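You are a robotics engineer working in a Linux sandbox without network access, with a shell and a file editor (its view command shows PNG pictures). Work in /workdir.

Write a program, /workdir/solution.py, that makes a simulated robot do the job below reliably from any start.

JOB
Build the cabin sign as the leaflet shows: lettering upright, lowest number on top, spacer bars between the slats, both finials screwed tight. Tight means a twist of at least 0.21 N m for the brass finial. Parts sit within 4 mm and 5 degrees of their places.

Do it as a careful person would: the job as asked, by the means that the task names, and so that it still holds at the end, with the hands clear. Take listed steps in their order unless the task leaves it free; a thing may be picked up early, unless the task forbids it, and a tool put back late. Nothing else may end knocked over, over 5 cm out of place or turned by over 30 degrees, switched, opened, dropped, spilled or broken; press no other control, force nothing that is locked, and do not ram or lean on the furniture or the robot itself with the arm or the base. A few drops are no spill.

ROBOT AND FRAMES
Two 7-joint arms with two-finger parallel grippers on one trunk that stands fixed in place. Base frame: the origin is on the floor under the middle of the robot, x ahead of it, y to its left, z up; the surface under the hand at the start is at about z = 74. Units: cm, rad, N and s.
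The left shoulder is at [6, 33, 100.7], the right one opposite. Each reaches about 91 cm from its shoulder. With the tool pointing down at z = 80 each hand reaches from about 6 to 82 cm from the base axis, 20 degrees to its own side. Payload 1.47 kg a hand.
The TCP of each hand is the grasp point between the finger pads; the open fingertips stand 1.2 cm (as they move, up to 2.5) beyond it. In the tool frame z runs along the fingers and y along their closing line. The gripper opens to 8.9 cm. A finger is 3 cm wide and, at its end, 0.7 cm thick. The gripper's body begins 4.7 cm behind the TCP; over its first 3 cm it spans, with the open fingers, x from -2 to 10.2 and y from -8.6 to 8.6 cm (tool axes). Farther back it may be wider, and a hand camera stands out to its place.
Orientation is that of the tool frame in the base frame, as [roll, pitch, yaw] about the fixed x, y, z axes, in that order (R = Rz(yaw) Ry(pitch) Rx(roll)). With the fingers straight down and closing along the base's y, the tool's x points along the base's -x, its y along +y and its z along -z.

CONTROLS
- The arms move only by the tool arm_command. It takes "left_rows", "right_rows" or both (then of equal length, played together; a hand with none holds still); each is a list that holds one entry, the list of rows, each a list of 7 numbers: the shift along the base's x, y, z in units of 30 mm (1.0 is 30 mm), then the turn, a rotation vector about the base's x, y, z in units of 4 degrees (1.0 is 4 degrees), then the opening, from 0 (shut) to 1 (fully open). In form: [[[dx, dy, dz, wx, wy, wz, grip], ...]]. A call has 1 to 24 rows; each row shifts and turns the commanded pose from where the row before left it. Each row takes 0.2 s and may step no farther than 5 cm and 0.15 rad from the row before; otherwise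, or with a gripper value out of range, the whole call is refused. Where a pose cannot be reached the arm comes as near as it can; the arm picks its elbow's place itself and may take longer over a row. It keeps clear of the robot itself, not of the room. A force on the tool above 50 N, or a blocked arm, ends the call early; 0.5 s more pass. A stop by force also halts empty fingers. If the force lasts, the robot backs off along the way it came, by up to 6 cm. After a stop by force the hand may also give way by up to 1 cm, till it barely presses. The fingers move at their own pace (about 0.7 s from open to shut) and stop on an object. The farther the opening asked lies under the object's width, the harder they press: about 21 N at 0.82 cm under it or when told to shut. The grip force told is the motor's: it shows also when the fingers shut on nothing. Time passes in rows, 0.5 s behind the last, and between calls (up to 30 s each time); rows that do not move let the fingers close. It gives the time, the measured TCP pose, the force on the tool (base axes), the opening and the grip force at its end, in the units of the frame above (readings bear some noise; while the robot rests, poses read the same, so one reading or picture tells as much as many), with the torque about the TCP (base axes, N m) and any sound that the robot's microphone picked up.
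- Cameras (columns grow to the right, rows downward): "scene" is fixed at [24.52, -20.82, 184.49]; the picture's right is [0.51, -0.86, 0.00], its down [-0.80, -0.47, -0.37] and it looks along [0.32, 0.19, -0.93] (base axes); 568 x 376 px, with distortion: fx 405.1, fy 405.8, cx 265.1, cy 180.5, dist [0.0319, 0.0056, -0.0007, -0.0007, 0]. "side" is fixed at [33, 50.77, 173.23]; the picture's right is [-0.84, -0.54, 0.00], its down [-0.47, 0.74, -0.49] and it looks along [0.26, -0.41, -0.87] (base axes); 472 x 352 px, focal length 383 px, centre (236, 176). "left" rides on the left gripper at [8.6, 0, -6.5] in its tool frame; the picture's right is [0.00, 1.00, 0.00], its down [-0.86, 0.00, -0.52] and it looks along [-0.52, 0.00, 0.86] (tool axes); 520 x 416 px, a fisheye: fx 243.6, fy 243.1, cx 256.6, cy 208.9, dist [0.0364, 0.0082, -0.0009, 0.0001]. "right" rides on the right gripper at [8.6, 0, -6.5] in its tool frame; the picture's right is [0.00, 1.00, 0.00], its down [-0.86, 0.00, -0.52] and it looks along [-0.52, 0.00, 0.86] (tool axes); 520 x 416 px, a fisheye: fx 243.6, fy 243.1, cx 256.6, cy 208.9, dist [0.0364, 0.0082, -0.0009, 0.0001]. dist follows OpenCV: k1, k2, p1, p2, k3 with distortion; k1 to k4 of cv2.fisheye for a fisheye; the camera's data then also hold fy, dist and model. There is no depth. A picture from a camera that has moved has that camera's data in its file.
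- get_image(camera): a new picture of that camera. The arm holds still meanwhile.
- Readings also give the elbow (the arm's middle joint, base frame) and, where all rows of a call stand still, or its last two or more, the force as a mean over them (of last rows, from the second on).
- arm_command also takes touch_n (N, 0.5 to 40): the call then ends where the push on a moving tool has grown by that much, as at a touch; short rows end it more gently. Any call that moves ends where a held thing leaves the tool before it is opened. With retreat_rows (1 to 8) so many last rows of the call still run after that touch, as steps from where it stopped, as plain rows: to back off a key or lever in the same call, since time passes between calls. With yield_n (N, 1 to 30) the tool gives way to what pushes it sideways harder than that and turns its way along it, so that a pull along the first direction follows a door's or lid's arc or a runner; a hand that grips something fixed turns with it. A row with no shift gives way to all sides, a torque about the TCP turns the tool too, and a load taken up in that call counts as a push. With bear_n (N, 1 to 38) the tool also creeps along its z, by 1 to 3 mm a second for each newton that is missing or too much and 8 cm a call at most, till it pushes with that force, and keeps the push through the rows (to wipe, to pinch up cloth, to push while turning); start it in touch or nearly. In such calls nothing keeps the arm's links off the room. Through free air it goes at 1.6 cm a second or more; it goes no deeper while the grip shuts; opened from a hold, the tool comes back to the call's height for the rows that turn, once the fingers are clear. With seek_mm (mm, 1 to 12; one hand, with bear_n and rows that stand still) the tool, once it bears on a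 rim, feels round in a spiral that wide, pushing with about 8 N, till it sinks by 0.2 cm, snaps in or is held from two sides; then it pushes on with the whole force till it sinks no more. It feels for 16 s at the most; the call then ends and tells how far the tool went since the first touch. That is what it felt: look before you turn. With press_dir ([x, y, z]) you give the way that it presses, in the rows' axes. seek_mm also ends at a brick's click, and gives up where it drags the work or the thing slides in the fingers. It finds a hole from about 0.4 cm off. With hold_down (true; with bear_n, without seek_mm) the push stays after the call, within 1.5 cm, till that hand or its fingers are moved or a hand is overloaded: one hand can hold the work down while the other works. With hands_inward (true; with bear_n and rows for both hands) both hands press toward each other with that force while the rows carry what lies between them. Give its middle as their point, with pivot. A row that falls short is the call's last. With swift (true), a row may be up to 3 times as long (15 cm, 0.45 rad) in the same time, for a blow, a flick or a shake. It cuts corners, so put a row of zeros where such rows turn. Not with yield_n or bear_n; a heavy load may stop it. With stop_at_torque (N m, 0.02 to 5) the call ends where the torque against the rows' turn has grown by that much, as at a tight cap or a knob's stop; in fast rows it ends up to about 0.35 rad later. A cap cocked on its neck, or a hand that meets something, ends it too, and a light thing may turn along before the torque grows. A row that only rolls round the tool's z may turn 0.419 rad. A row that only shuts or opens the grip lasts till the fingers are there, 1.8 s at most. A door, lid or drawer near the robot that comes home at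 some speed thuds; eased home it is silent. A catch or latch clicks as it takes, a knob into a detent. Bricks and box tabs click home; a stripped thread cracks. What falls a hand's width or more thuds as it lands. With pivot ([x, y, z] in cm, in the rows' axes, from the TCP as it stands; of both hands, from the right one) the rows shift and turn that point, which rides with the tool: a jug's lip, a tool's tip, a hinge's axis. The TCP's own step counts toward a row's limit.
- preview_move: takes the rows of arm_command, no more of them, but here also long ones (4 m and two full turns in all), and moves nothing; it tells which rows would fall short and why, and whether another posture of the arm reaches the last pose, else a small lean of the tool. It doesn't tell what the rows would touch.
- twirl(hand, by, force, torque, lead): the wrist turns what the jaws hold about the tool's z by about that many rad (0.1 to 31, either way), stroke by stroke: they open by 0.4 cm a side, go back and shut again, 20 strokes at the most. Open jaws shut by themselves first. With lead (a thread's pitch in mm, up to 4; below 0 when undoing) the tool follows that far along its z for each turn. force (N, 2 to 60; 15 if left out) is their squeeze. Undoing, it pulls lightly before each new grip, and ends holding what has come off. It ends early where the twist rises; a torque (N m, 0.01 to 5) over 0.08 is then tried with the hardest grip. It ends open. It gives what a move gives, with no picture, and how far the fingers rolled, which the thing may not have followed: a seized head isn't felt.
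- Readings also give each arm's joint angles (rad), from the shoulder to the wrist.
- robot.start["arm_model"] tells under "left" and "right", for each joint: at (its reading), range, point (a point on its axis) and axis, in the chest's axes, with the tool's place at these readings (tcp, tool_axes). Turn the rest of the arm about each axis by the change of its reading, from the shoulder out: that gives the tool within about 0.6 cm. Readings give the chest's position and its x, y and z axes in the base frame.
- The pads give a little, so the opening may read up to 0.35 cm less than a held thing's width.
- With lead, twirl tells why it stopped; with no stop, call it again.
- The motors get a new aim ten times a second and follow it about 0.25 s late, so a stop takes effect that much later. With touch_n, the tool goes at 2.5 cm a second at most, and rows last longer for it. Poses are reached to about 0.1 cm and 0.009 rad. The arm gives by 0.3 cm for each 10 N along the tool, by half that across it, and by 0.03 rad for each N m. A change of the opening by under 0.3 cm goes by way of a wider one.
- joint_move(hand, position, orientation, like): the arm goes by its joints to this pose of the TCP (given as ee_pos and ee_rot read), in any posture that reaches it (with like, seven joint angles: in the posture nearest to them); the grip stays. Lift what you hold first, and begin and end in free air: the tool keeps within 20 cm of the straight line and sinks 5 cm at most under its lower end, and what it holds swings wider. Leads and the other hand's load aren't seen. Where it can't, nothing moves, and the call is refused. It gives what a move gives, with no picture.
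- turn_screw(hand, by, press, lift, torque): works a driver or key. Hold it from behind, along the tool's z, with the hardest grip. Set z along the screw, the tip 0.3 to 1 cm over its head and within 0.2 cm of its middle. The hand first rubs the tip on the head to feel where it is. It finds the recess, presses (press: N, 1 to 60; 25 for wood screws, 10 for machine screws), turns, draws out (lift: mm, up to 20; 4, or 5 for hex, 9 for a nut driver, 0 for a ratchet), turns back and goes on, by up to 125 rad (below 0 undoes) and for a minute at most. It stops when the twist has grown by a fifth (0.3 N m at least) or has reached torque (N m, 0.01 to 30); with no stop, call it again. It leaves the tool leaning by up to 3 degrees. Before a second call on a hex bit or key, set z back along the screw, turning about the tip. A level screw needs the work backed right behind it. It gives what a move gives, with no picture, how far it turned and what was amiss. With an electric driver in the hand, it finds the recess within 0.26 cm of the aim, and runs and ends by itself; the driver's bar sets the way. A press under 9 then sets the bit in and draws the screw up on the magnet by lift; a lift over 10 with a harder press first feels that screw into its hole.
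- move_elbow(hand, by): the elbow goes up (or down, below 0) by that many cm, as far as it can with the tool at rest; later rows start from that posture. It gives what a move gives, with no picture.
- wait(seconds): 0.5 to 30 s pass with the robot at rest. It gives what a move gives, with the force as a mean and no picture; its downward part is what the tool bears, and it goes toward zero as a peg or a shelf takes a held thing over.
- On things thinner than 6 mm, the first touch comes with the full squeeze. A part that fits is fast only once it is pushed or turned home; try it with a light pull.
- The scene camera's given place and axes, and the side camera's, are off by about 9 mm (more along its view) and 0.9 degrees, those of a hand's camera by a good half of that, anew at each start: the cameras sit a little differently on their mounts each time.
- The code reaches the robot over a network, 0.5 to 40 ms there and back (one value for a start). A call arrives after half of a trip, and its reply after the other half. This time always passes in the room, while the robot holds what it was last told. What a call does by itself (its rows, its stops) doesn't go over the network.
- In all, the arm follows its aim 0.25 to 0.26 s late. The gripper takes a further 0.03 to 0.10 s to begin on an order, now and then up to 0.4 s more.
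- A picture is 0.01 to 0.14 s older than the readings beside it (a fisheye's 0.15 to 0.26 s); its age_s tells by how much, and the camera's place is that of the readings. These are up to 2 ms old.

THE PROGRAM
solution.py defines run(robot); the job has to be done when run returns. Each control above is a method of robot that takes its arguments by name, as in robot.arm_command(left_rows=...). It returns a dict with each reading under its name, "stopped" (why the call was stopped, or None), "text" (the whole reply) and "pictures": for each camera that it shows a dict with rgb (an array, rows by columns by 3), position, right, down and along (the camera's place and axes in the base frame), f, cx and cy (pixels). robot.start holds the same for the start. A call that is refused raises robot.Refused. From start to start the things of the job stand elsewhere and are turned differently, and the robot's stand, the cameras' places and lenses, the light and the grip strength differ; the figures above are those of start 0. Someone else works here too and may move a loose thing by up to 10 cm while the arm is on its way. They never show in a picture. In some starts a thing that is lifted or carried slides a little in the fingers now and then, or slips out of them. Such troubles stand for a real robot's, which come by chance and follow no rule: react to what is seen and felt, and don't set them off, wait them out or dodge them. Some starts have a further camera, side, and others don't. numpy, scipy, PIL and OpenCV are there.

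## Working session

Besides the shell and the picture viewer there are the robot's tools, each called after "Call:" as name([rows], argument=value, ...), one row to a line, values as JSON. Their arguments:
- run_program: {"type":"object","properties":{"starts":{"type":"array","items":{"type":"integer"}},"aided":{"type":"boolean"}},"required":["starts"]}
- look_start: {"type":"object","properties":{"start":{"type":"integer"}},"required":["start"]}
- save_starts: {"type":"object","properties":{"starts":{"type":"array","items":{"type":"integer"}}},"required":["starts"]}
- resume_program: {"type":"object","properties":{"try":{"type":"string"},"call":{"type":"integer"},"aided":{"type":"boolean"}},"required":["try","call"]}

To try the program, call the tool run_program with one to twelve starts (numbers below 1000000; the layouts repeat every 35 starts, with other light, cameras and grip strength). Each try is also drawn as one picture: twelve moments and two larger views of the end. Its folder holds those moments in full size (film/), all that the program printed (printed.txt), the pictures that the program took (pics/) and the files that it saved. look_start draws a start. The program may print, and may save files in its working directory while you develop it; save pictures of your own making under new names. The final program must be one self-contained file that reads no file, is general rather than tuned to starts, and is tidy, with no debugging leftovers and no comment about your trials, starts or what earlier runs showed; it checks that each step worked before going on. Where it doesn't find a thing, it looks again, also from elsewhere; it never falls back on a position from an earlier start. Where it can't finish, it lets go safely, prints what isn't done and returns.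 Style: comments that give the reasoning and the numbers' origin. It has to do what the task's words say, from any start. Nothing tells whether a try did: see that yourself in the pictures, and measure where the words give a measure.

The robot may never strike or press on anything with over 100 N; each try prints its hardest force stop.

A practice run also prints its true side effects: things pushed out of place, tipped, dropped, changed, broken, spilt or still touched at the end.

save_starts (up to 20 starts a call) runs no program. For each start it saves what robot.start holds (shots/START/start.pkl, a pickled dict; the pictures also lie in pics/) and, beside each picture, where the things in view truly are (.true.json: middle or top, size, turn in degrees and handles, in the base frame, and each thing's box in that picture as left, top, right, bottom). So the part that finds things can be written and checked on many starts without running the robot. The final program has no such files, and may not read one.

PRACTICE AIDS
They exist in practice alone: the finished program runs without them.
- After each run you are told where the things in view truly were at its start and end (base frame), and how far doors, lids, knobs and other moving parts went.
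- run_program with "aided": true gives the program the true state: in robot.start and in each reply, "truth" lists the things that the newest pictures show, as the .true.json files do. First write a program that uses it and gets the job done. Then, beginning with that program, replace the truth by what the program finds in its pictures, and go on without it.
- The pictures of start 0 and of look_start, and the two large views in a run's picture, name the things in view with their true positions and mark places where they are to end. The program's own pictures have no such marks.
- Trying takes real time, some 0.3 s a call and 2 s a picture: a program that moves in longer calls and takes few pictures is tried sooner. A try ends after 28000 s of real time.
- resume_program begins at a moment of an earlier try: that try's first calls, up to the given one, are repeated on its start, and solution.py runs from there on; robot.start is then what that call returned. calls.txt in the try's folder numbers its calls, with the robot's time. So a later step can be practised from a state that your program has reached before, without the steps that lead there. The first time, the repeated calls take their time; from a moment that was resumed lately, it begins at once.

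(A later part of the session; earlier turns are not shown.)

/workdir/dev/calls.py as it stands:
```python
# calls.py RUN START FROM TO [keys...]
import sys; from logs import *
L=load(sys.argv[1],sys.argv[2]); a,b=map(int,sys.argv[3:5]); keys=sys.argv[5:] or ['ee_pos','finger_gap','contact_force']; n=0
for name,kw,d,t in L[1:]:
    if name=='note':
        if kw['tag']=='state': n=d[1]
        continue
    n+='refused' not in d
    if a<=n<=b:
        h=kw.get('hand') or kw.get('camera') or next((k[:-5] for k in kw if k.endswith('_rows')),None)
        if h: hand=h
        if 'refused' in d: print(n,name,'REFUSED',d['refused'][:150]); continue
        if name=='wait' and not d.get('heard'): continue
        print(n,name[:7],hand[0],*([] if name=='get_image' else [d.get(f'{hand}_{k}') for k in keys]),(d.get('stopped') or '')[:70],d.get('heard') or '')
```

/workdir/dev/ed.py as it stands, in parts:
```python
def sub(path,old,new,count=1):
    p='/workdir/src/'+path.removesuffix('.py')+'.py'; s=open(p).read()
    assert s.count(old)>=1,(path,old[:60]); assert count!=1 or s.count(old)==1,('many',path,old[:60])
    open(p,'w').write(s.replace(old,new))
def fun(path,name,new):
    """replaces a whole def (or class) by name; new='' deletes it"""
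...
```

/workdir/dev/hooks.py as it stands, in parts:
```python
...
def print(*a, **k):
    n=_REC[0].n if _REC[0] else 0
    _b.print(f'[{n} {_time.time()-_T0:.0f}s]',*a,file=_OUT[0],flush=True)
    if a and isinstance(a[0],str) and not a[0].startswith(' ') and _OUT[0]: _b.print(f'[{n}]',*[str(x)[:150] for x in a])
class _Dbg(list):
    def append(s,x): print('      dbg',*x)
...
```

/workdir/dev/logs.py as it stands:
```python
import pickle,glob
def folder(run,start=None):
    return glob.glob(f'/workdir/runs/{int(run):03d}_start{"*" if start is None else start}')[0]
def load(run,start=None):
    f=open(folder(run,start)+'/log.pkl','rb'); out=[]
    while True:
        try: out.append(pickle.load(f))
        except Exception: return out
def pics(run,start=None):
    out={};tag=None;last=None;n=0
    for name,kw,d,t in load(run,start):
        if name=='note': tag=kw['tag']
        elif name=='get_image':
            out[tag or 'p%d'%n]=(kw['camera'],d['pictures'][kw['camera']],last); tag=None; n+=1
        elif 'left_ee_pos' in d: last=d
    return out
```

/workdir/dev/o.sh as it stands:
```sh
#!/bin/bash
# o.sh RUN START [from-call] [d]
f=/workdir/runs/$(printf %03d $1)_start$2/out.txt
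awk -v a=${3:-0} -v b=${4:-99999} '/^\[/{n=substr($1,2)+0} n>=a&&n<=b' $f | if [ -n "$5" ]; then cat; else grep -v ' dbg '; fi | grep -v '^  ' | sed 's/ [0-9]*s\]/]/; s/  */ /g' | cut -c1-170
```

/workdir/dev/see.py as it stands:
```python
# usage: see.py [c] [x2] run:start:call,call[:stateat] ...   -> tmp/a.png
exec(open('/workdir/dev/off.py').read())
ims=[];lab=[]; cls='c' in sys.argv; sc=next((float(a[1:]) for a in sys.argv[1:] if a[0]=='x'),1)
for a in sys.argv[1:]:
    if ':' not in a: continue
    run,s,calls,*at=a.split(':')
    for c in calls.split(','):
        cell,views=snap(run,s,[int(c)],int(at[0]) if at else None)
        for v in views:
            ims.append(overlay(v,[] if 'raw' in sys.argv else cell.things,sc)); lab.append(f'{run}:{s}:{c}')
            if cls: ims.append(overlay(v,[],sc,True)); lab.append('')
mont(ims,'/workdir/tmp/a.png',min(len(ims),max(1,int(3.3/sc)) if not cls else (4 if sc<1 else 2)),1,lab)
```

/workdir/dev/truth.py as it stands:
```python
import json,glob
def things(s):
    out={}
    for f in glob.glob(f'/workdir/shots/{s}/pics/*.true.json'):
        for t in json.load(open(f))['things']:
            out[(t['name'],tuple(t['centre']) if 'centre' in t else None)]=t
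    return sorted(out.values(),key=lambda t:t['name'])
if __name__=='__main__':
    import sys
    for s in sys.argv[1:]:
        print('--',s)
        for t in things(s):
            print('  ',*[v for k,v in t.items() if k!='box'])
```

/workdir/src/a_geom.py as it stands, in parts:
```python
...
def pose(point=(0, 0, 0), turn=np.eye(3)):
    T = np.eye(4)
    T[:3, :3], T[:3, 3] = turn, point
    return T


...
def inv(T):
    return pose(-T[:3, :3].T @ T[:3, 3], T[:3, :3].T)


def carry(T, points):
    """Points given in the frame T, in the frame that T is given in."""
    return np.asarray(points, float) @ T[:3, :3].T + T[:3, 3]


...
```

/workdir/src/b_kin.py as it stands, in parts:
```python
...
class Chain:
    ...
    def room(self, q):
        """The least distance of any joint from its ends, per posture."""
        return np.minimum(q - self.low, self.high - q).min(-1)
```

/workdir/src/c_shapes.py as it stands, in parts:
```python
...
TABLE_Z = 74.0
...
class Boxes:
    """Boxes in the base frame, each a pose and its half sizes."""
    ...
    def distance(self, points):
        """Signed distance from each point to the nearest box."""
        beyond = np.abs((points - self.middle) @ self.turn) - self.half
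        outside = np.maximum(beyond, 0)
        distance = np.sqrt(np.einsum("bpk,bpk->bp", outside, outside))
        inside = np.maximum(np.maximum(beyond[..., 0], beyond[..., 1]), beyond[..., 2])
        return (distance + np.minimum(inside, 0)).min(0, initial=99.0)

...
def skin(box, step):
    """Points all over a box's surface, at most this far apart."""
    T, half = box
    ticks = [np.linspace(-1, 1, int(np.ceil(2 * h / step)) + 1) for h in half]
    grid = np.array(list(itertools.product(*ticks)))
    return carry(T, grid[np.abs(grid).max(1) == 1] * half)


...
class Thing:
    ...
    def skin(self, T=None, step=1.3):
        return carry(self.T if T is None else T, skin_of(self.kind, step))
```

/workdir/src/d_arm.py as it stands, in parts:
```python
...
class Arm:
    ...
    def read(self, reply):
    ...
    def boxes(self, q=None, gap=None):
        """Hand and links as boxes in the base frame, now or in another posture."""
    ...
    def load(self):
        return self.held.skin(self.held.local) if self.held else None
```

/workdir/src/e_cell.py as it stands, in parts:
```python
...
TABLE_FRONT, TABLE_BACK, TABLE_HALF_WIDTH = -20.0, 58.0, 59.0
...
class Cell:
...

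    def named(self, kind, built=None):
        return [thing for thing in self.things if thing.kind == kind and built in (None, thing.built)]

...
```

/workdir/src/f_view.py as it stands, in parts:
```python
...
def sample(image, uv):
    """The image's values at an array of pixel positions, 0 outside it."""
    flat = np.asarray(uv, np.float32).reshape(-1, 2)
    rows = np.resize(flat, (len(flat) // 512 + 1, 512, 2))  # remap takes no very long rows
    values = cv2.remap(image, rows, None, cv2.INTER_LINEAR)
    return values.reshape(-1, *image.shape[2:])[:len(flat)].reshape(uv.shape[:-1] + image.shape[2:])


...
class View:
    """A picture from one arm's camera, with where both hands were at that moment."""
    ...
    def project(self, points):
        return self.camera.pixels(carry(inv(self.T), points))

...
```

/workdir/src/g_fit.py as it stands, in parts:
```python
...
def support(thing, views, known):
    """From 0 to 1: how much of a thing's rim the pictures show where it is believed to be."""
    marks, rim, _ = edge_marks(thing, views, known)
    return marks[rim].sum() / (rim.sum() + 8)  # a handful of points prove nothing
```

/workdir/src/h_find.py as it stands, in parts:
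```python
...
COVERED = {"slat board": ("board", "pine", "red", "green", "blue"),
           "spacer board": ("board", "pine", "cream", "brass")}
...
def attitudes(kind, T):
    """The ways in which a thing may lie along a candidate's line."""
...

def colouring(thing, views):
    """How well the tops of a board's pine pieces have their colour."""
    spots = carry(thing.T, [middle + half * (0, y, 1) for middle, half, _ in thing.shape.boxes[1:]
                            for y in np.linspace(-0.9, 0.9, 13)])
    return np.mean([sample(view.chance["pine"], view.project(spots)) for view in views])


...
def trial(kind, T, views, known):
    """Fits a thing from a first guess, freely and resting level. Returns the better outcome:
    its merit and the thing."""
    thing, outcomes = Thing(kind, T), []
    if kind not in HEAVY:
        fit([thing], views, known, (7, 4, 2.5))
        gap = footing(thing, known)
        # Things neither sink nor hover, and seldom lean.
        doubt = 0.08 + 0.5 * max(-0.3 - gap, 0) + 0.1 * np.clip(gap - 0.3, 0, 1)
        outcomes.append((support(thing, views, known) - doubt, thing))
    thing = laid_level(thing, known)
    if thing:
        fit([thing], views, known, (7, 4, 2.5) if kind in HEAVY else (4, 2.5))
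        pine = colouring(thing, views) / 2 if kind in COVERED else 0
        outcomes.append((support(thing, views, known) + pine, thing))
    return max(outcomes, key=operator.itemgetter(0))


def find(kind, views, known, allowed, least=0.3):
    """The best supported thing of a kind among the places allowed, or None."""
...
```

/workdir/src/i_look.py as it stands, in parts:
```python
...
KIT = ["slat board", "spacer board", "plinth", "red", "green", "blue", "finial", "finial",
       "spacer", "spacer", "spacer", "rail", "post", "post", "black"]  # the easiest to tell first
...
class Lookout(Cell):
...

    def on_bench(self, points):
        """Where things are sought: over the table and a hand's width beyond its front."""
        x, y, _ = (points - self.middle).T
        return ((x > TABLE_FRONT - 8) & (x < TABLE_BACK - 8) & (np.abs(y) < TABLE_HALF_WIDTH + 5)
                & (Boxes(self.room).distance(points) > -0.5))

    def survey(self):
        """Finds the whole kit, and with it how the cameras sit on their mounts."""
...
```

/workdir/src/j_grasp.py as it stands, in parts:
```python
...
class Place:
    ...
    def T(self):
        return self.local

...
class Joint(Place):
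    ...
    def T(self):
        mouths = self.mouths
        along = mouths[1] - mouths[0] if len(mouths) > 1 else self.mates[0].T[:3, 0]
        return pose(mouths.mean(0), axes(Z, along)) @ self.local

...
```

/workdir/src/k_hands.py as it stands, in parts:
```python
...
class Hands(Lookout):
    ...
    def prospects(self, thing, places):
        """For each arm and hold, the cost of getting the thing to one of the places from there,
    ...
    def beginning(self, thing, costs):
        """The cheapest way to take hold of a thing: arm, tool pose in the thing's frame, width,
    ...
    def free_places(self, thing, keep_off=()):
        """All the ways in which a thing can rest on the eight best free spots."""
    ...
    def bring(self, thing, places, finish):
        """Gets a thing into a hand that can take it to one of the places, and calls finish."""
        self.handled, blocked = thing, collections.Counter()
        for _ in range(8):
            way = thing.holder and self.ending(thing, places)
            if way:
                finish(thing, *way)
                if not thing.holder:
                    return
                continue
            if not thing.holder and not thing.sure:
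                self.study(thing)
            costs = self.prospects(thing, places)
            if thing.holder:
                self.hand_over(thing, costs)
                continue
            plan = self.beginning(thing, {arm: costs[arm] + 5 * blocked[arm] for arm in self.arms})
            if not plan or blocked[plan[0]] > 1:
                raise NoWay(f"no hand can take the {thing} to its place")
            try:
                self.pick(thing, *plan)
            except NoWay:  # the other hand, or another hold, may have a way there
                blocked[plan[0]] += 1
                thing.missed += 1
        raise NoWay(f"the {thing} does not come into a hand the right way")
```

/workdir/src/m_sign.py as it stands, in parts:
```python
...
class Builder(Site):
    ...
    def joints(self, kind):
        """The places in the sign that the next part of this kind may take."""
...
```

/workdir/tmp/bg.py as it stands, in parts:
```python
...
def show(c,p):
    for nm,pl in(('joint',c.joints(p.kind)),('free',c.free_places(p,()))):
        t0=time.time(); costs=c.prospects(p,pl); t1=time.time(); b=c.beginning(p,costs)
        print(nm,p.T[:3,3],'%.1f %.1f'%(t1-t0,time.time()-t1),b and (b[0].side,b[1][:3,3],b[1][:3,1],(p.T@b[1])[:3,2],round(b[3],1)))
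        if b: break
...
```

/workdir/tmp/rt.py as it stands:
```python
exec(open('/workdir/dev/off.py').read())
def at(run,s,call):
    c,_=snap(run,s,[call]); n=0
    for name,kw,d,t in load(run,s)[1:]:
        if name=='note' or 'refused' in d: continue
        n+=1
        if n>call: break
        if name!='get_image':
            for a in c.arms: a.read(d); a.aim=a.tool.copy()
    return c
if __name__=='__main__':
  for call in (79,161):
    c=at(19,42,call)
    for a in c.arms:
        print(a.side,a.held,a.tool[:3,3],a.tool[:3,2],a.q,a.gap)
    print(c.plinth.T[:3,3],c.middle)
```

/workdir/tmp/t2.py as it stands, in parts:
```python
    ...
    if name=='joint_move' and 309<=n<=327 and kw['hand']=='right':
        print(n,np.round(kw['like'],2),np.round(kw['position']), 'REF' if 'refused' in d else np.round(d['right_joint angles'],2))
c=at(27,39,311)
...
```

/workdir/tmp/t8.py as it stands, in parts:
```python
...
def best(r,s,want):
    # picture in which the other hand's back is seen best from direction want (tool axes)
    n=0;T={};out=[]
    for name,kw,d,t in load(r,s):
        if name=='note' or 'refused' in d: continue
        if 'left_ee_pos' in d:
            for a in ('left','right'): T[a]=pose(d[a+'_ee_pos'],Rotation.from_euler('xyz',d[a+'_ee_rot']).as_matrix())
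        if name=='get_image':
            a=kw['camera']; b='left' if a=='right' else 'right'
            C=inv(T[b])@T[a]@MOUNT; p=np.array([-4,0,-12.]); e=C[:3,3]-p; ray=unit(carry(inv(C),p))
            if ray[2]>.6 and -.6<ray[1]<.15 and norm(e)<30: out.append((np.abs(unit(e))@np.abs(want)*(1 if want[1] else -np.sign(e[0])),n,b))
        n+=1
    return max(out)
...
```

View /workdir/tmp/a.png

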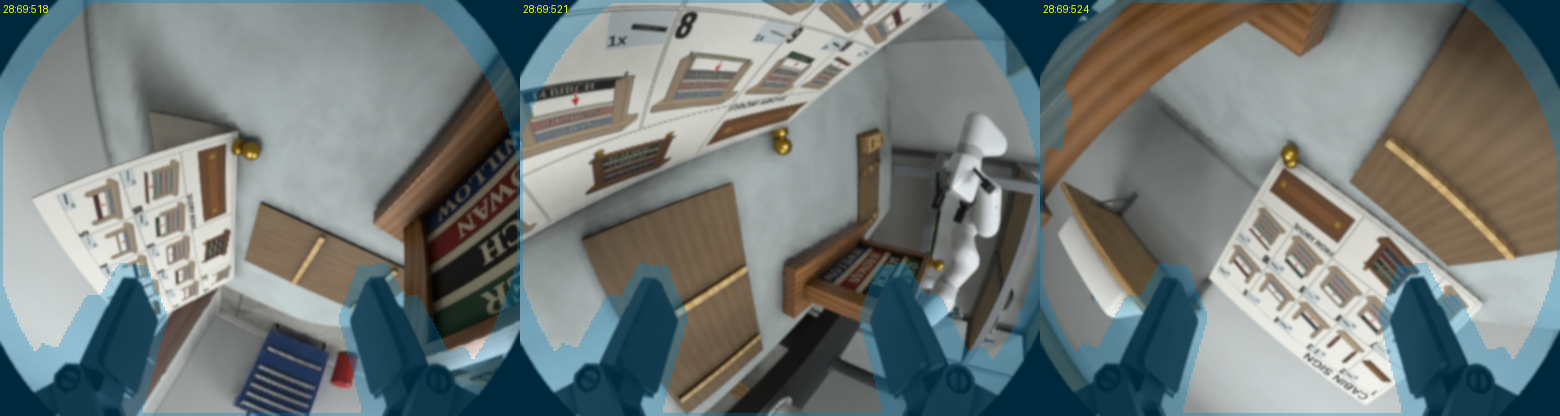

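```bash
cd /workdir && cat dev/surv.py; cat dev/off.py | head -80; cat src/g_fit.py | sed -n 95,150p
```

```text
# survey regression on logged pictures: surv.py run:start ...
exec(open('/workdir/dev/off.py').read()); from truth import things as TT
def logged(run,s):
    L=load(run,s)
    class R: start=L[0][2]
    cell=Builder(R); views=[]
    for name,kw,d,t in L:
        if name=='note' and kw['tag']=='ck': break
        if name=='note' or 'refused' in d: continue
        if name=='get_image':
            if kw['camera'] in('left','right'): views.append(View(getattr(cell,kw['camera']),d['pictures'][kw['camera']]))
        else:
            for a in cell.arms: a.read(d)
    return cell,views
def compare(things,s,tol=.22):
    out=[]
    for t in TT(int(s)%35):
        k=kind_of(t); c=[th for th in things if th.kind==k]
        if not k: continue
        th=min(c,key=lambda th:norm(centre(th)-t['centre'])); e=centre(th)-t['centre']
        if norm(e)>tol*(2 if 'board' in k else 1): out.append(f'{k}{e}{"L" if th.level else ""}{"S" if th.sure else ""}')
        elif not th.level: out.append(f'({k} leans; tilt {t["tilt"]})')
    return out
if __name__=='__main__':
  for a in sys.argv[1:]:
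    run,s=a.split(':'); cell,views=logged(run,s); t0=time.time()
    n=len(views)-(4 if int(run)>10 else 0)
    tours=iter([views[:4],views[4:n]]); circ=iter([views[n:n+2],views[n+2:]])
    cell.tour=lambda *a:next(tours); cell.circle=lambda *a,**k:next(circ); cell.seek=lambda t:print('  SEEK',t)
    for arm in cell.arms: arm.glide=lambda *a:None
    cell.survey(); print(a,round(time.time()-t0),*compare(cell.things,s),flush=True)
# offline helpers: rebuild Views from a log
import sys,glob,time,pickle; sys.path.insert(0,'/workdir/dev')
for f in sorted(glob.glob('/workdir/src/*.py')): exec(compile(open(f).read(),f,'exec'))
from logs import *; from mont import *
from PIL import Image
np.set_printoptions(precision=2,suppress=True,linewidth=200)
DEBUG=[]
import os
if os.path.exists('/workdir/tmp/a.png'): os.remove('/workdir/tmp/a.png')
KIND={'sign plinth':'plinth','top rail':'rail','spacer bar':'spacer','brass finial':'finial','slat board':'slat board','spacer board':'spacer board','grooved post':'post'}
def kind_of(t): return KIND.get(t['name'],t['name'].split()[0] if 'name slat' in t['name'] else None)
def replay(run,s=None,only=None):
    L=load(run,s)
    class R: start=L[0][2]
    cell=Cell(R); views=[]; truth={}; n=0
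    for name,kw,d,t in L:
        if name=='note' or 'refused' in d: continue
        for th in d.get('truth',[]): truth[(th['name'],tuple(th['centre']))]=th
        if name=='get_image':
            if kw['camera'] in('left','right'):
                if only is None or n in only: views.append(View(getattr(cell,kw['camera']),d['pictures'][kw['camera']]))
                n+=1
        else:
            for a in cell.arms: a.read(d)
    return cell,views,[t for t in truth.values() if kind_of(t)]
def centre(th):
    return carry(th.T,[0,0,{'finial':2.1-BALL_HEIGHT,'slat board':1.1,'spacer board':.4}.get(th.kind,0)])
def overlay(v,things,sc=2,classes=False):
    im=v.image.clip(0,255).astype(np.uint8)
    if classes:
        cols=dict(table=(120,120,120),wood=(255,120,0),board=(110,50,20),pine=(255,220,120),cream=(255,255,255),brass=(255,255,0),red=(255,0,0),green=(0,255,0),blue=(60,60,255),black=(160,0,160))
        im=sum(v.chance[k][...,None]*np.array(c) for k,c in cols.items()).astype(np.uint8)
    m=cv2.resize(v.free,v.camera.size)<60; im[m]=im[m]*.7+np.array([0,40,60])
    im=cv2.resize(im,None,fx=sc,fy=sc,interpolation=cv2.INTER_CUBIC)
    for t in things:
        tr=Trace(v,t,[o for o in things if o is not t])
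        for u,r in zip(tr.uv,tr.rim): cv2.circle(im,tuple(np.round(((u+.5)*sc-.5)*16).astype(int).tolist()),12,(0,255,0) if r else (0,255,255),-1,cv2.LINE_AA,4)
    return Image.fromarray(im)
def snap(run,s,calls,state_at=None):
    """cell as believed at picture call state_at (default: first of calls), and Views of those picture calls"""
    L=load(run,s)
    class R: start=L[0][2]
    cell=Builder(R); views=[]; n=0; truth={}
    notes={d[0]:d for name,kw,d,t in L if name=='note' and kw['tag']=='look'}
    calls=[max(k for k in notes if k<=c) for c in calls]
    _,things,fixes,bias=notes[max(k for k in notes if k<=state_at) if state_at else min(calls)]
    for a,f,b in zip(cell.arms,fixes,bias): a.camera.fix,a.camera.offset,a.sightings=(f[0],f[1],list(f[2])) if len(f)==3 else (np.array(f),np.eye(4),[]); a.bias=np.array(b)
    for name,kw,d,t in L[1:]:
        if name=='note':
            if kw['tag']=='state': n=d[1]
            continue
        if 'refused' in d: continue
        n+=1
        if n>max(calls): break
        if name=='get_image':
            if n in calls:
                views.append(View(getattr(cell,kw['camera']),d['pictures'][kw['camera']])); views[-1].n=n; views[-1].truth=d.get('truth')
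        else:
            for a in cell.arms: a.read(d)
    for kind,T,h,level,sure,built in things:
        t=Thing(kind,np.array(T)); t.level,t.sure,t.built=level,sure,built
        if h: t.holder=getattr(cell,h); t.holder.held=t
        cell.things.append(t)
    if things: cell.furnish(cell.named('slat board')[0].T,cell.named('spacer board')[0].T); cell.unseen=[]
    return cell,views
        upright = np.abs(thing.T[2, :3]) > 0.7
        firm = np.r_[1 + 1e5 * upright * thing.level, 30 + 1e7 * ~upright * thing.level]
    if thing.kind == "post" and thing.built:
        firm = np.array([200, 200, 1e5, 5e4, 5e4, 1e4])  # its mortise allows 0.1 cm and 3 degrees
    elif thing.built:
        firm[3] = 1e7  # grooves and studs leave a bar no room to roll
    if thing.kind in ("finial", "stud"):
        firm = np.r_[(10, 10, 40, 1e3, 1e3) if thing.holder else np.maximum(firm[:5], 10), 1e7]
    return firm


def fit(things, views, known, reaches, calibrate=False, nudge=False):
    """Moves the things until their edges lie on those in the pictures (Gauss-Newton with
    Cauchy weights, matching anew for each reach). If asked, the cameras' errors are found
    too, or each view may give a little, so that things are measured against each other."""
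    firmness = {thing: stiffness(thing) for thing in things}
    for view in views:
        if calibrate:  # mounts are off by about 0.5 cm and 0.01 rad, footings by a fifth of it
            firmness[view.camera] = np.repeat([3, 1e4, 75, 2e5], 3)
        if nudge:  # 0.06 cm and 0.001 rad remain after that
            firmness[view] = np.repeat([300, 1e6], 3)
    ends = np.cumsum([len(values) for values in firmness.values()])
    slots = dict(zip(firmness, np.split(np.arange(ends[-1]), ends)))
    firm, moved = np.concatenate(list(firmness.values())), np.zeros(ends[-1])
    for reach in reaches:
        traces = [Trace(view, thing, known) for view in views for thing in things]
        traces = [trace for trace in traces if len(trace.uv)]
        for trace in traces:
            trace.match(reach)
        for tolerance in (reach / 2, reach / 3, reach / 4):
            H, b = np.diag(firm), -firm * moved
            for trace in traces:
                miss, slopes = trace.equations()
                weight = trace.weight / (1 + (miss / tolerance) ** 2)
                own = np.concatenate([slots[key] for key in slopes if key in slots])
                J = np.hstack([slopes[key] for key in slopes if key in slots])
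                H[np.ix_(own, own)] += J.T @ (J * weight[:, None])
                b[own] += J.T @ (weight * miss)
            step = np.linalg.solve(H, b)
            moved += step
            for key, own in slots.items():
                key.move(step[own])


def edge_marks(thing, views, known):
    """For a thing's edge points in view: their agreement, which of them are on its rim, and
    which at its ends."""
    traces = [Trace(view, thing, known) for view in views]
    return [np.concatenate(column)
            for column in zip(*((trace.agreement(), trace.rim, trace.at_end) for trace in traces))]


def support(thing, views, known):
    """From 0 to 1: how much of a thing's rim the pictures show where it is believed to be."""
    marks, rim, _ = edge_marks(thing, views, known)
    return marks[rim].sum() / (rim.sum() + 8)  # a handful of points prove nothing
```

```bash
cd /workdir && export OMP_NUM_THREADS=1 && cat > tmp/b1.py <<'EOF'
exec(open('/workdir/dev/surv.py').read().split("if __name")[0])
import os
def first(run,s,k=4):
    L=load(run,s)
    class R: start=L[0][2]
    cell=Builder(R); views=[]
    for name,kw,d,t in L:
        if len(views)>=k: break
        if name=='note' or 'refused' in d: continue
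        if name=='get_image': views.append(View(getattr(cell,kw['camera']),d['pictures'][kw['camera']]))
        else:
            for a in cell.arms: a.read(d)
    return cell,views
def ahead(points): return (np.abs(points[:, 0] - 52) < 34) & (np.abs(points[:, 1]) < 65)
def paint(th,views):
    spots=carry(th.T,[(x,y,2) for x in np.linspace(-14,14,15) for y in np.linspace(-8,8,17)])
    return np.mean([sum(sample(v.chance[c],v.project(spots)) for c in('red','green','blue')) for v in views])
if __name__=='__main__':
 runs=sorted(d for d in os.listdir('runs') if d[:3] in sys.argv[2:])
 for d in runs[int(sys.argv[1])::2]:
    run,s=int(d[:3]),int(d.split('start')[1])
    cell,views=first(run,s)
    found=[]
    for kind in KIT[:2]: found.append(find(kind,views,found,ahead,least=-1))
    M=np.array([[max(trial(kind,U,views,[])[0] for U in attitudes(kind,b.T)) for b in found] for kind in KIT[:2]])
    print(run,s,[b.T[:2,3].round(0) for b in found],M.ravel(),'keep-swap',round(M.trace()-M[0,1]-M[1,0],2),'paint',np.array([paint(b,views) for b in found]),flush=True)
EOF
(python tmp/b1.py 0 026 027 028 > tmp/b1_0.txt 2>&1 & python tmp/b1.py 1 026 027 028 > tmp/b1_1.txt 2>&1; wait); cat tmp/b1_0.txt tmp/b1_1.txt | sed 's/array//g'
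```

```text
26 118 [([ 56., -23.]), ([56., 39.])] [0.69 0.7  0.24 0.71] keep-swap 0.46 paint [0.44 0.02]
26 54 [([ 56., -38.]), ([54., 24.])] [0.97 0.66 0.52 0.74] keep-swap 0.54 paint [0.45 0.04]
26 62 [([ 46., -33.]), ([45., 28.])] [0.68 0.52 0.29 0.74] keep-swap 0.61 paint [0.4  0.03]
26 75 [([ 60., -23.]), ([60., 38.])] [0.8  0.38 0.47 0.39] keep-swap 0.35 paint [0.39 0.03]
26 78 [([ 61., -38.]), ([61., 25.])] [0.88 0.57 0.59 0.64] keep-swap 0.36 paint [0.46 0.04]
26 80 [([ 56., -28.]), ([54., 34.])] [0.84 0.58 0.45 0.67] keep-swap 0.49 paint [0.41 0.02]
27 103 [([ 61., -17.]), ([61., 50.])] [0.73 0.27 0.53 0.39] keep-swap 0.3 paint [0.39 0.04]
27 113 [([ 60., -38.]), ([60., 25.])] [0.73 0.64 0.59 0.7 ] keep-swap 0.19 paint [0.48 0.02]
27 39 [([ 39., -26.]), ([43., 34.])] [0.45 0.5  0.24 0.53] keep-swap 0.24 paint [0.44 0.02]
27 46 [([ 59., -27.]), ([62., 34.])] [0.69 0.58 0.39 0.64] keep-swap 0.36 paint [0.45 0.02]
27 49 [([ 56., -18.]), ([55., 44.])] [0.75 0.52 0.29 0.6 ] keep-swap 0.54 paint [0.51 0.04]
27 53 [([ 41., -28.]), ([42., 34.])] [0.61 0.64 0.34 0.72] keep-swap 0.35 paint [0.45 0.01]
28 55 [([40., 24.]), ([ 43., -32.])] [0.68 0.27 0.98 0.21] keep-swap -0.36 paint [0.01 0.3 ]
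28 57 [([ 59., -26.]), ([61., 34.])] [0.64 0.63 0.44 0.66] keep-swap 0.23 paint [0.45 0.03]
28 60 [([ 50., -37.]), ([52., 23.])] [0.76 0.34 0.44 0.55] keep-swap 0.52 paint [0.48 0.04]
28 64 [([ 61., -27.]), ([62., 35.])] [0.53 0.53 0.38 0.58] keep-swap 0.2 paint [0.45 0.03]
28 67 [([62., 34.]), ([ 38., -35.])] [0.66 0.11 0.71 0.17] keep-swap -0.0 paint [0.03 0.07]
28 74 [([41., 34.]), ([ 41., -21.])] [0.54 0.18 0.55 0.19] keep-swap 0.0 paint [0.02 0.22]
26 52 [([ 48., -22.]), ([51., 39.])] [0.75 0.53 0.4  0.6 ] keep-swap 0.41 paint [0.43 0.02]
26 58 [([ 49., -22.]), ([51., 40.])] [0.72 0.69 0.39 0.75] keep-swap 0.38 paint [0.45 0.02]
26 68 [([ 61., -18.]), ([60., 43.])] [0.76 0.66 0.45 0.74] keep-swap 0.39 paint [0.4  0.02]
26 77 [([ 60., -28.]), ([62., 33.])] [0.79 0.52 0.43 0.6 ] keep-swap 0.44 paint [0.49 0.04]
26 79 [([ 56., -32.]), ([56., 34.])] [0.98 0.22 0.53 0.33] keep-swap 0.56 paint [0.48 0.03]
26 86 [([ 56., -23.]), ([55., 38.])] [0.84 0.52 0.57 0.76] keep-swap 0.51 paint [0.42 0.03]
27 110 [([ 61., -23.]), ([61., 39.])] [0.9  0.69 0.52 0.75] keep-swap 0.43 paint [0.51 0.02]
27 37 [([ 51., -26.]), ([52., 34.])] [0.57 0.73 0.38 0.74] keep-swap 0.21 paint [0.43 0.02]
27 41 [([ 56., -24.]), ([56., 38.])] [0.62 0.42 0.37 0.57] keep-swap 0.4 paint [0.48 0.03]
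27 47 [([ 60., -22.]), ([61., 38.])] [0.73 0.69 0.41 0.86] keep-swap 0.5 paint [0.48 0.02]
27 50 [([ 56., -33.]), ([56., 29.])] [0.73 0.71 0.4  0.8 ] keep-swap 0.42 paint [0.47 0.02]
27 93 [([ 50., -21.]), ([51., 39.])] [0.78 0.53 0.49 0.6 ] keep-swap 0.36 paint [0.49 0.03]
28 56 [([ 61., -21.]), ([61., 39.])] [0.62 0.65 0.37 0.65] keep-swap 0.25 paint [0.49 0.04]
28 59 [([ 61., -27.]), ([62., 34.])] [0.65 0.71 0.54 0.78] keep-swap 0.18 paint [0.42 0.02]
28 63 [([ 39., -28.]), ([41., 33.])] [0.54 0.59 0.22 0.69] keep-swap 0.41 paint [0.47 0.03]
28 66 [([ 49., -33.]), ([51., 29.])] [0.59 0.45 0.32 0.53] keep-swap 0.35 paint [0.46 0.02]
28 69 [([ 55., -24.]), ([55., 40.])] [0.65 0.55 0.31 0.62] keep-swap 0.4 paint [0.48 0.03]
28 76 [([ 56., -23.]), ([56., 38.])] [0.82 0.47 0.37 0.58] keep-swap 0.55 paint [0.48 0.03]
```

```bash
cd /workdir && export OMP_NUM_THREADS=1 && cat dev/ed.py && cat > tmp/e4.py <<'EOF'
import sys; sys.path.insert(0,'/workdir/dev')
from ed import *
fun('h_find','colouring','''def colouring(board, views, known):
    """What a board's colours add to its merit: its pine pieces should show. The two boards have
    the same outline, so the first is told by the slats, whose paint covers 40 % of it."""
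    def share(colours, points):
        return np.mean([sum(sample(view.chance[colour], view.project(carry(board.T, points)))
                            for colour in colours) for view in views])

    pine = share(["pine"], [middle + half * (0, y, 1) for middle, half, _ in board.shape.boxes[1:]
                            for y in np.linspace(-0.9, 0.9, 13)])
    paint = share(["red", "green", "blue"], np.mgrid[-14:15:2, -8:9, 2:3].reshape(3, -1).T)
    return pine / 2 - (0 if known else 2 * max(0.25 - paint, 0))
''')
sub('h_find','''        pine = colouring(thing, views) / 2 if kind in COVERED else 0
        outcomes.append((support(thing, views, known) + pine, thing))''','''        colours = colouring(thing, views, known) if kind in COVERED else 0
        outcomes.append((support(thing, views, known) + colours, thing))''')
sub('e_cell','''    def named(self, kind, built=None):''','''    def trim_leaflet(self, thing):
        """The leaflet's box is up to 5 cm larger than the leaflet. A part that has rolled into
        that margin shows where the leaflet is not."""
        T, half = self.room[-1]
        points, ways = carry(inv(T), thing.skin()), np.array([X, Y, -Y])
        cuts = (points @ ways.T).max(0) + np.abs(ways) @ half
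        if (np.abs(points) < half).all(1).any() and cuts.min() < 5:
            move = cuts.min() / 2 * ways[cuts.argmin()]
            self.room[-1] = T @ pose(move), half - np.abs(move) * Y

    def named(self, kind, built=None):''')
EOF
python tmp/e4.py && sed -i 's/^holds=.*//' tmp/f1.py && cat > tmp/f1.py <<'EOF'
exec(open('/workdir/tmp/rt.py').read().split("if __name")[0])
c=at(28,69,534)
f=c.named('finial',built=False)[0]
print(c.room[-1][0][:3,3]); c.trim_leaflet(f); print(c.room[-1][0][:3,3],c.room[-1][1])
for places,name in ((c.joints('finial'),'joint'),(c.free_places(f),'free')):
    costs=c.prospects(f,places)
    plan=c.beginning(f,costs)
    if plan: print(name,plan[0].side,f.T@plan[1],plan[2:4])
EOF
python tmp/f1.py
```

```text
def sub(path,old,new,count=1):
    p='/workdir/src/'+path.removesuffix('.py')+'.py'; s=open(p).read()
    assert s.count(old)>=1,(path,old[:60]); assert count!=1 or s.count(old)==1,('many',path,old[:60])
    open(p,'w').write(s.replace(old,new))
def fun(path,name,new):
    """replaces a whole def (or class) by name; new='' deletes it"""
    import re
    p='/workdir/src/'+path.removesuffix('.py')+'.py'; L=open(p).read().split('\n')
    ks=[k for k,l in enumerate(L) if re.match(r'\s*(def|class) '+name+r'\b',l)]; assert len(ks)==1,(path,name,ks)
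    a=ks[0]; ind=len(L[a])-len(L[a].lstrip()); b=a+1
    while b<len(L) and (not L[b].strip() or len(L[b])-len(L[b].lstrip())>ind): b+=1
    while not L[b-1].strip(): b-=1
    while L[a-1].strip().startswith('@'): a-=1
    if not new:
        while not L[a-1].strip(): a-=1
    L[a:b]=new.strip('\n').split('\n') if new else []
    open(p,'w').write('\n'.join(L))
[83.89 40.02 84.31]
[85.23 40.02 83.56] [ 4.  24.5 17.5]
free left [[-0.98 -0.05  0.2  73.69]
 [-0.05  1.    0.01 19.86]
 [-0.2   0.   -0.98 77.1 ]
 [ 0.    0.    0.    1.  ]] (np.float64(2.9), np.float64(4.7))
```

```bash
cd /workdir && export OMP_NUM_THREADS=1 && cat > tmp/e5.py <<'EOF'
import sys; sys.path.insert(0,'/workdir/dev')
from ed import *
sub('e_cell','half - np.abs(move) * Y','half - np.abs(move)')
sub('k_hands','''            plan = self.beginning(thing, {arm''','''            self.trim_leaflet(thing)
            plan = self.beginning(thing, {arm''')
fun('i_look','on_bench','''    def on_bench(self, points):
        """Where things are sought: over the table and a hand's width beyond its front, and up to
        the leaflet's foot, but not among its pictures."""
        x, y, z = (points - self.middle).T
        return ((x > TABLE_FRONT - 8) & (x < TABLE_BACK - 8) & (np.abs(y) < TABLE_HALF_WIDTH + 5)
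                & (Boxes(self.room).distance(points) > np.where(z < TABLE_Z + 2, -2.5, -0.5)))
''')
EOF
python tmp/e5.py; sed -i "s/^    M=.*/    M=np.zeros((2,2)); tr={kind_of(t):t['centre'] for t in TT(s%35)}/; s/^    print(run,s,.*/    print(run,s,[(b.T[:2,3]-tr[b.kind][:2]).round(1) for b in found],[round(float(b.T[0,0]),2) for b in found],flush=True)/" tmp/b1.py; (python tmp/b1.py 0 026 027 028 > tmp/b1_0.txt 2>&1 & python tmp/b1.py 1 026 027 028 > tmp/b1_1.txt 2>&1; wait); cat tmp/b1_0.txt tmp/b1_1.txt | sed 's/array//g'
```

```text
26 118 [([ 0.4, -0.2]), ([-0.1,  0.1])] [1.0, 1.0]
26 54 [([ 0.3, -0.5]), ([0.3, 0.3])] [1.0, 0.99]
26 62 [([ 0.1, -0.7]), ([ 0. , -0.1])] [1.0, 1.0]
Traceback (most recent call last):
  File "/workdir/tmp/b1.py", line 26, in <module>
    print(run,s,[(b.T[:2,3]-tr[b.kind][:2]).round(1) for b in found],[round(float(b.T[0,0]),2) for b in found],flush=True)
                            ~~^^^^^^^^
KeyError: 'spacer board'
26 52 [([-0.3,  0.2]), ([-0.3,  0.5])] [1.0, 0.99]
26 58 [([-0.5, -0.1]), ([-0.1, -0. ])] [1.0, 1.0]
Traceback (most recent call last):
  File "/workdir/tmp/b1.py", line 26, in <module>
    print(run,s,[(b.T[:2,3]-tr[b.kind][:2]).round(1) for b in found],[round(float(b.T[0,0]),2) for b in found],flush=True)
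                            ~~^^^^^^^^
KeyError: 'slat board'
```

```bash
cd /workdir && export OMP_NUM_THREADS=1 && sed -i 's/tr\[b.kind\]\[:2\]/tr.get(b.kind,[0,0])[:2]/' tmp/b1.py; (python tmp/b1.py 0 026 027 028 > tmp/b1_0.txt 2>&1 & python tmp/b1.py 1 026 027 028 > tmp/b1_1.txt 2>&1; wait); cat tmp/b1_0.txt tmp/b1_1.txt | sed 's/array//g'
```

```text
26 118 [([ 0.4, -0.2]), ([-0.1,  0.1])] [1.0, 1.0]
26 54 [([ 0.3, -0.5]), ([0.3, 0.3])] [1.0, 0.99]
26 62 [([ 0.1, -0.7]), ([ 0. , -0.1])] [1.0, 1.0]
26 75 [([-0., -0.]), ([59.9, 37.7])] [1.0, 1.0]
26 78 [([ 0.5, -0. ]), ([ 0.5, -0. ])] [1.0, 1.0]
26 80 [([0.5, 0.1]), ([-0.5,  0.3])] [1.0, 1.0]
27 103 [([ 60.6, -16.5]), ([-0.2,  7. ])] [1.0, 1.0]
27 113 [([-0.3,  0.2]), ([-0.5,  0. ])] [1.0, 1.0]
27 39 [([ 0.6, -0.9]), ([ 0.9, -0.4])] [1.0, 1.0]
27 46 [([-2.2,  1. ]), ([ 0.2, -0.4])] [1.0, 1.0]
27 49 [([ 0.3, -0. ]), ([-0.1, -0.2])] [1.0, 1.0]
27 53 [([ 1.2, -0.5]), ([ 0.1, -0. ])] [1.0, 1.0]
28 55 [([-0. ,  0.9]), ([-0.3,  0.1])] [1.0, 1.0]
28 57 [([0.2, 0.3]), ([ 0.1, -0.6])] [1.0, 1.0]
28 60 [([-2.1,  0.2]), ([0.3, 0.4])] [1.0, 1.0]
28 64 [([-0.2,  1. ]), ([0.5, 0.9])] [1.0, 1.0]
28 67 [([ 0.4, -0.3]), ([0.3, 0.3])] [1.0, 1.0]
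28 74 [([ 6.1, -4.5]), ([-0.4, -0.3])] [0.07, 1.0]
26 52 [([-0.3,  0.2]), ([-0.3,  0.5])] [1.0, 0.99]
26 58 [([-0.5, -0.1]), ([-0.1, -0. ])] [1.0, 1.0]
26 68 [([ 60.7, -18.2]), ([-0.6, -0.6])] [1.0, -1.0]
26 77 [([-0.6, -0.6]), ([0.4, 0.2])] [1.0, 1.0]
26 79 [([-0. ,  0.3]), ([-0.2,  5.6])] [1.0, 1.0]
26 86 [([0.1, 0.1]), ([-0.6,  0.1])] [1.0, 1.0]
27 110 [([0.5, 0.2]), ([61.1, 38.7])] [1.0, 1.0]
27 37 [([0.5, 0.6]), ([0.4, 0.4])] [1.0, 1.0]
27 41 [([ 0. , -0.9]), ([-0.1, -0.2])] [1.0, 1.0]
27 47 [([-0.4,  0.5]), ([-0.3,  0.1])] [1.0, 1.0]
27 50 [([-0. , -0.4]), ([0.2, 0.2])] [1.0, 1.0]
27 93 [([0. , 0.6]), ([-0.6, -0.6])] [1.0, 1.0]
28 56 [([-0.1,  1.9]), ([0.4, 0.2])] [1.0, 1.0]
28 59 [([-0.1,  0.8]), ([-0.2, -0.2])] [1.0, 1.0]
28 63 [([-0.4, -0.6]), ([-0.1, -0.6])] [0.98, 1.0]
28 66 [([-0.4, -0.1]), ([-0.6,  0.1])] [1.0, 1.0]
28 69 [([-0.3, -1.4]), ([-0.8,  0.3])] [1.0, 1.0]
28 76 [([-0.3, -0.7]), ([ 0.3, -0.1])] [1.0, 1.0]
```

```bash
cd /workdir && export OMP_NUM_THREADS=1 && sed -i 's/arm.glide=lambda \*a:None/arm.line=lambda *a,**k:None/' dev/surv.py && (python dev/surv.py 28:74 28:74 28:55 27:39 28:74 > tmp/s0.txt 2>&1 & python dev/surv.py 28:67 27:39 27:103 28:74 > tmp/s1.txt 2>&1; wait); cat tmp/s0.txt tmp/s1.txt
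```

```text
28:74 46 black[-15.57  14.07  -0.8 ]L (post leans; tilt 92) post[-0.31  1.91  0.  ]L
28:74 47 black[-16.06  63.97  -2.  ]L (post leans; tilt 92) post[-0.32  1.91 -0.  ]L
28:55 15 post[-0.03 -0.37 -0.4 ]L (spacer leans; tilt 7)
27:39 27 (post leans; tilt 92)
28:74 47 black[-16.62  65.92  -2.25] (post leans; tilt 92) post[-0.31  1.9  -0.  ]L
28:67 20 (post leans; tilt 88)
27:39 27 (post leans; tilt 92)
27:103 18 (black leans; tilt 4) (post leans; tilt 89) (spacer leans; tilt 90)
28:74 47 black[-15.81  66.58  -0.8 ]L (post leans; tilt 92) post[-0.32  1.91 -0.  ]L slat board[ 1.9  -0.19 -0.  ]LS
```

```bash
cd /workdir/dev && export OMP_NUM_THREADS=1 && python calls.py 28 74 0 60 | grep get_ima | tr '\n' ' '; ./o.sh 28 74 0 70 d | head -40
```

```text
4 get_ima l   7 get_ima l   11 get_ima l   14 get_ima l   17 get_ima l   20 get_ima l   23 get_ima r   26 get_ima r   29 get_ima r   32 get_ima l   36 get_ima l   39 get_ima l   42 get_ima l   45 get_ima l   48 get_ima r   51 get_ima r   54 get_ima l   57 get_ima l   60 get_ima l   [8] dbg slat board [-1. 0.69 0.69 0.69 0.44 0.62 0.69 -0.04 0.69 0.69 0.69 0. 0.16 0.68 0. 0.42 0.43]
[8] dbg spacer board [-1. 0.07 0.07 0.08 0.08 0.24 0.09 0.08 0.08 0.25 0.25 0.25 0.23 0.19 0.24 0.19 0.24 0.28 0.31 0.26 0.33 0.07 0.25]
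[8] dbg plinth [-1. 0.54 0.27 0.21 0.18 0.54 0.54 0.54 0.31 0.32 0.52 0.31 0.54 0.33 0.01 0.3 0.15 0.54 0.32]
[29] dbg slat board [-1. 0.26 0.65 0.3 0.65 0.51 0.64 0.66 0.19 0.68 0.14 -0. 0.56 -0.03 0.63 0.68 0.54]
[29] dbg spacer board [-1. 0.46 0.55 0.3 0.31 0.08 0.09 0.05 0.06 0.55 0.55 0.08 0.42 0.55 0.55 0.34 0.33 0.35 0.56 0.27 0.55 0.18 0.55]
[29] dbg plinth [-1. 0.58 0.21 0.18 0.24 0.51 0.25 0.53 0.58 0.41 0.51 0.29 0.57 0.58 0.39 0.58 0.56 0.58 0.56]
[29] dbg slat board [0.3 0.68 0.68 0.15 0.68 0.5 0.5 0.47 0.68 0.5 0.47 0.03 0.5 0.68 0.68 0.68 0.67]
[29] dbg spacer board [0.3 0.07 0.05 0.04 0.07 0.05 0.06 0.05 0.05]
[29] dbg plinth [0.3 0.75]
[29] dbg red [0.3 0.55 0.13 0.18 0.08 0.2 0.12 0.02 0.13 0.02 0.13 0.09 0.02 0.22 0.16 0.31 0.2 0.55 0.09 0.19 0.34 0.55 0.3 0.55 0.34 0.54 0.31 0.54 0.18 0.54 0.29]
[29] dbg green [ 0.3 0.28 0.03 0.01 0.09 0.33 0.07 0.09 -0.18 0.11 -0.07 -0.05 -0.03 0.35 0.1 0.28 0.33 0.37 0.37 0.28 0.35 0.35 0.28 0.17 0.24 0.33 0.28]
[29] dbg blue [ 0.3 0.45 0.36 0.12 0.28 0.2 -0.34 0.21 0.12 0.16 0.05 -0.07 0.3 0.31 -0.04 0.01 -0.05 0.4 0.46 0.39 0.27 0.12 -0.01 0.14 0.27 0.1 0.27 0.32 0.48 0.47 0.43
[29] dbg finial [ 0.3 0.25 0.15 0.15 0.16 0.18 0.17 0.15 0.15 0.15 0.31 -0.03 -0. 0.09 -0.09 0. -0.34 0.04 0.05 -0.69 -0.41 -0.39 -0.41 -0.45 -0.44 -0.4 -0.41 -0.37 0.33 
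 -0.04 0.16 0.14 -0.26 0.25 0.02 0.29 0.21 0.02 0.18 0.04 -0.04 0.06 -0. 0.32 0.09 0.03 0.25]
[29] dbg finial [ 0.3 0.2 0.02 0.05 0.08 0.02 0.04 0.05 -0.01 0.01 0.26 -0.07 -0.05 -0.01 0.01 -0.37 -0.14 -0.06 -0.05 0.3 -0.32 -0.33 -0.29 -0.32 0. 0.01 0.02 0.01 0.14 
[29] dbg spacer [0.3 0.78]
[29] dbg spacer [0.3 0.73]
[29] dbg spacer [0.3 0.78]
[29] dbg rail [ 0.3 0.34 0.25 0.3 -0.31 0.24 0.24 0.07 -1. 0.3 0.21 0.24 -0.45 0.24 -0.08 -0.12 -0.26 0.23 -0.27 0.23 0.24 -0.16 0.23 0.24 0.04 0.23 -0.01 0.23 0.24 0.03 
[29] dbg post [ 0.3 0.02 -0.02 0.28 0.09 -1.09 -0.33 0.26 0.24 0.31 0.23 0.15 0.12 0.19 -0.06 0.2 0.01 -0.41 -0.05 0.03 -0.04 0.08 0.03 0.26 0.25 0.02 0.22 0.17 0.29 -0.1
[29] dbg post [ 0.3 0.48 0.39 0.17 -0.53 0.29 0.42 0.11 -0.18 -0.4 -0.74 0.02 0.13 0.08 -0.01 -0.26 -0.56 0.07 0.02 0.3 0.41 0.12 0.39 0.34 0.42 0.36 0.66 0.3 0.26 0.66 0
[29] dbg black [ 0.3 -1.89 -1.29 -1.41 -0.96 -1.81 0.24 -1.8 -0.51 0.13 0.09 0.16 0.15 0.32 -1.18 0.22 0.24 0.08 0.32 0.24 0.33 -0.34 0.24 0.32 0.42 -0.59 -0. 0.43 0.52 0
[29] dbg green [ 0.39 0.3 0.09 0.06 0.07 0.13 0.06 -0.39 0.08]
[29] dbg post [ 0.29 0.13 0.08 0.04 -0.23 -0.01 -0.06 -0.05 0.19 0.28 0.18 0.09 0.06 0.08 0.19 0.15 0.11 0.13 -0.37 -0.02 0.1 0.15 -0.01 -1.01 -0.52]
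[29] dbg black [-0.84 -1.86 -1.31 -2.17 -1.36 0.09 0.19 -0.83 -1.81 0.14 0.22 -0.34 0.14 0.39 -0.72 0.25 -1.28 0.33 0.4 -0.04 0.43 0.42 0.46 0.37 0.4 -1.16 -0.46 -1.11 0.
[29] dbg text -0.05554227227730534
[39] dbg track plinth [252.53 0.66 0.6 ]
[39] dbg -> [252.53 0.66 0.6 ] [0.09 0. ]
[39] dbg track spacer [79.67 0.44 0.28]
[39] dbg -> [108.85 0.54 0.43] [0.81 0.68]
[39] dbg track rail [230.97 0.69 0.78]
[39] dbg -> [230.97 0.69 0.78] [0.17 0.03]
[39] dbg track spacer board [-126.39 0.01 0. ]
[39] dbg -> [-98.97 0.03 0.01] [10.11 0.57]
[39] dbg spacer board [0.35 0.04 0.03 0.02 0.01 0.09 0.05 0.2 0.31]
[39] review spacer board [41.34 5.15 0. ] False lost spacer board
```

```bash
cd /workdir/dev && export OMP_NUM_THREADS=1 && python calls.py 28 74 0 24 | cut -c1-200; python see.py raw x0.8 28:74:4,7,11,23,26,29,48,51; python - <<'EOF'
exec(open('/workdir/dev/off.py').read().replace("os.remove('/workdir/tmp/a.png')","pass"))
L=load(28,74); d=L[0][2]
for k in ('left_ee_pos','right_ee_pos','right_joint angles','right_elbow'): print(k,d[k])
from truth import things as TT
for t in TT(4): print(t['name'],t['centre'],t.get('tilt'),t.get('turn'))
EOF
```

```text
1 arm_com l [42.61, 18.01, 107.1] 8.89 [0.0, 0.4, 0.2]  
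2 joint_m l [48.11, 21.86, 104.67] 8.89 [-1.0, 0.4, -0.4]  
4 get_ima l  
5 joint_m l [40.53, 31.56, 104.67] 8.89 [-0.4, 0.0, 0.4]  
7 get_ima l  
8 joint_m l [29.95, 47.95, 113.95] 8.89 [-0.4, 0.5, 0.0]  
9 joint_m l [42.45, 8.04, 103.65] 8.89 [0.5, -0.3, 0.4]  
11 get_ima l  
12 joint_m l [36.22, 22.33, 104.69] 8.89 [0.2, 0.7, 0.1]  
14 get_ima l  
15 joint_m l [38.65, 23.15, 103.99] 8.89 [0.2, -0.5, 0.8]  
17 get_ima l  
18 joint_m l [33.42, 46.79, 103.96] 8.89 [0.1, -1.0, 0.1]  
20 get_ima l  
21 joint_m r [48.46, -10.85, 103.65] 8.88 [0.4, 0.8, 0.1]  
23 get_ima r  
24 joint_m r [36.65, -18.91, 103.98] 8.88 [-0.3, 0.0, -0.3]  
left_ee_pos [42.61, 18.02, 103.25]
right_ee_pos [37.58, -11.05, 107.32]
right_joint angles [0.84, -0.326, -0.194, 2.059, -0.063, 1.403, -2.477]
right_elbow [3.83, -37.06, 130.31]
black name slat [34.8, -32.2, 76.6] 0 None
blue name slat [35.0, -27.6, 76.6] 0 None
brass finial [54.5, 41.4, 76.9] 0 None
brass finial [54.8, 33.9, 76.9] 0 None
cabin sign leaflet [71.7, 32.8, 87.3] 0 None
green name slat [35.2, -23.0, 76.6] 0 None
grooved post [32.3, -12.9, 76.2] 92 None
grooved post [63.3, -26.7, 75.7] 90 None
red name slat [35.4, -18.4, 76.6] 0 None
sign plinth [57.3, -6.2, 75.8] 0 None
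slat board [38.6, -25.4, 75.5] 0 None
spacer bar [38.3, 41.1, 76.2] 0 None
spacer bar [38.3, 37.5, 76.2] 0 None
spacer bar [38.3, 33.9, 76.2] 0 None
spacer board [41.8, 33.9, 74.8] 0 None
top rail [41.8, 28.1, 76.2] 0 None
```

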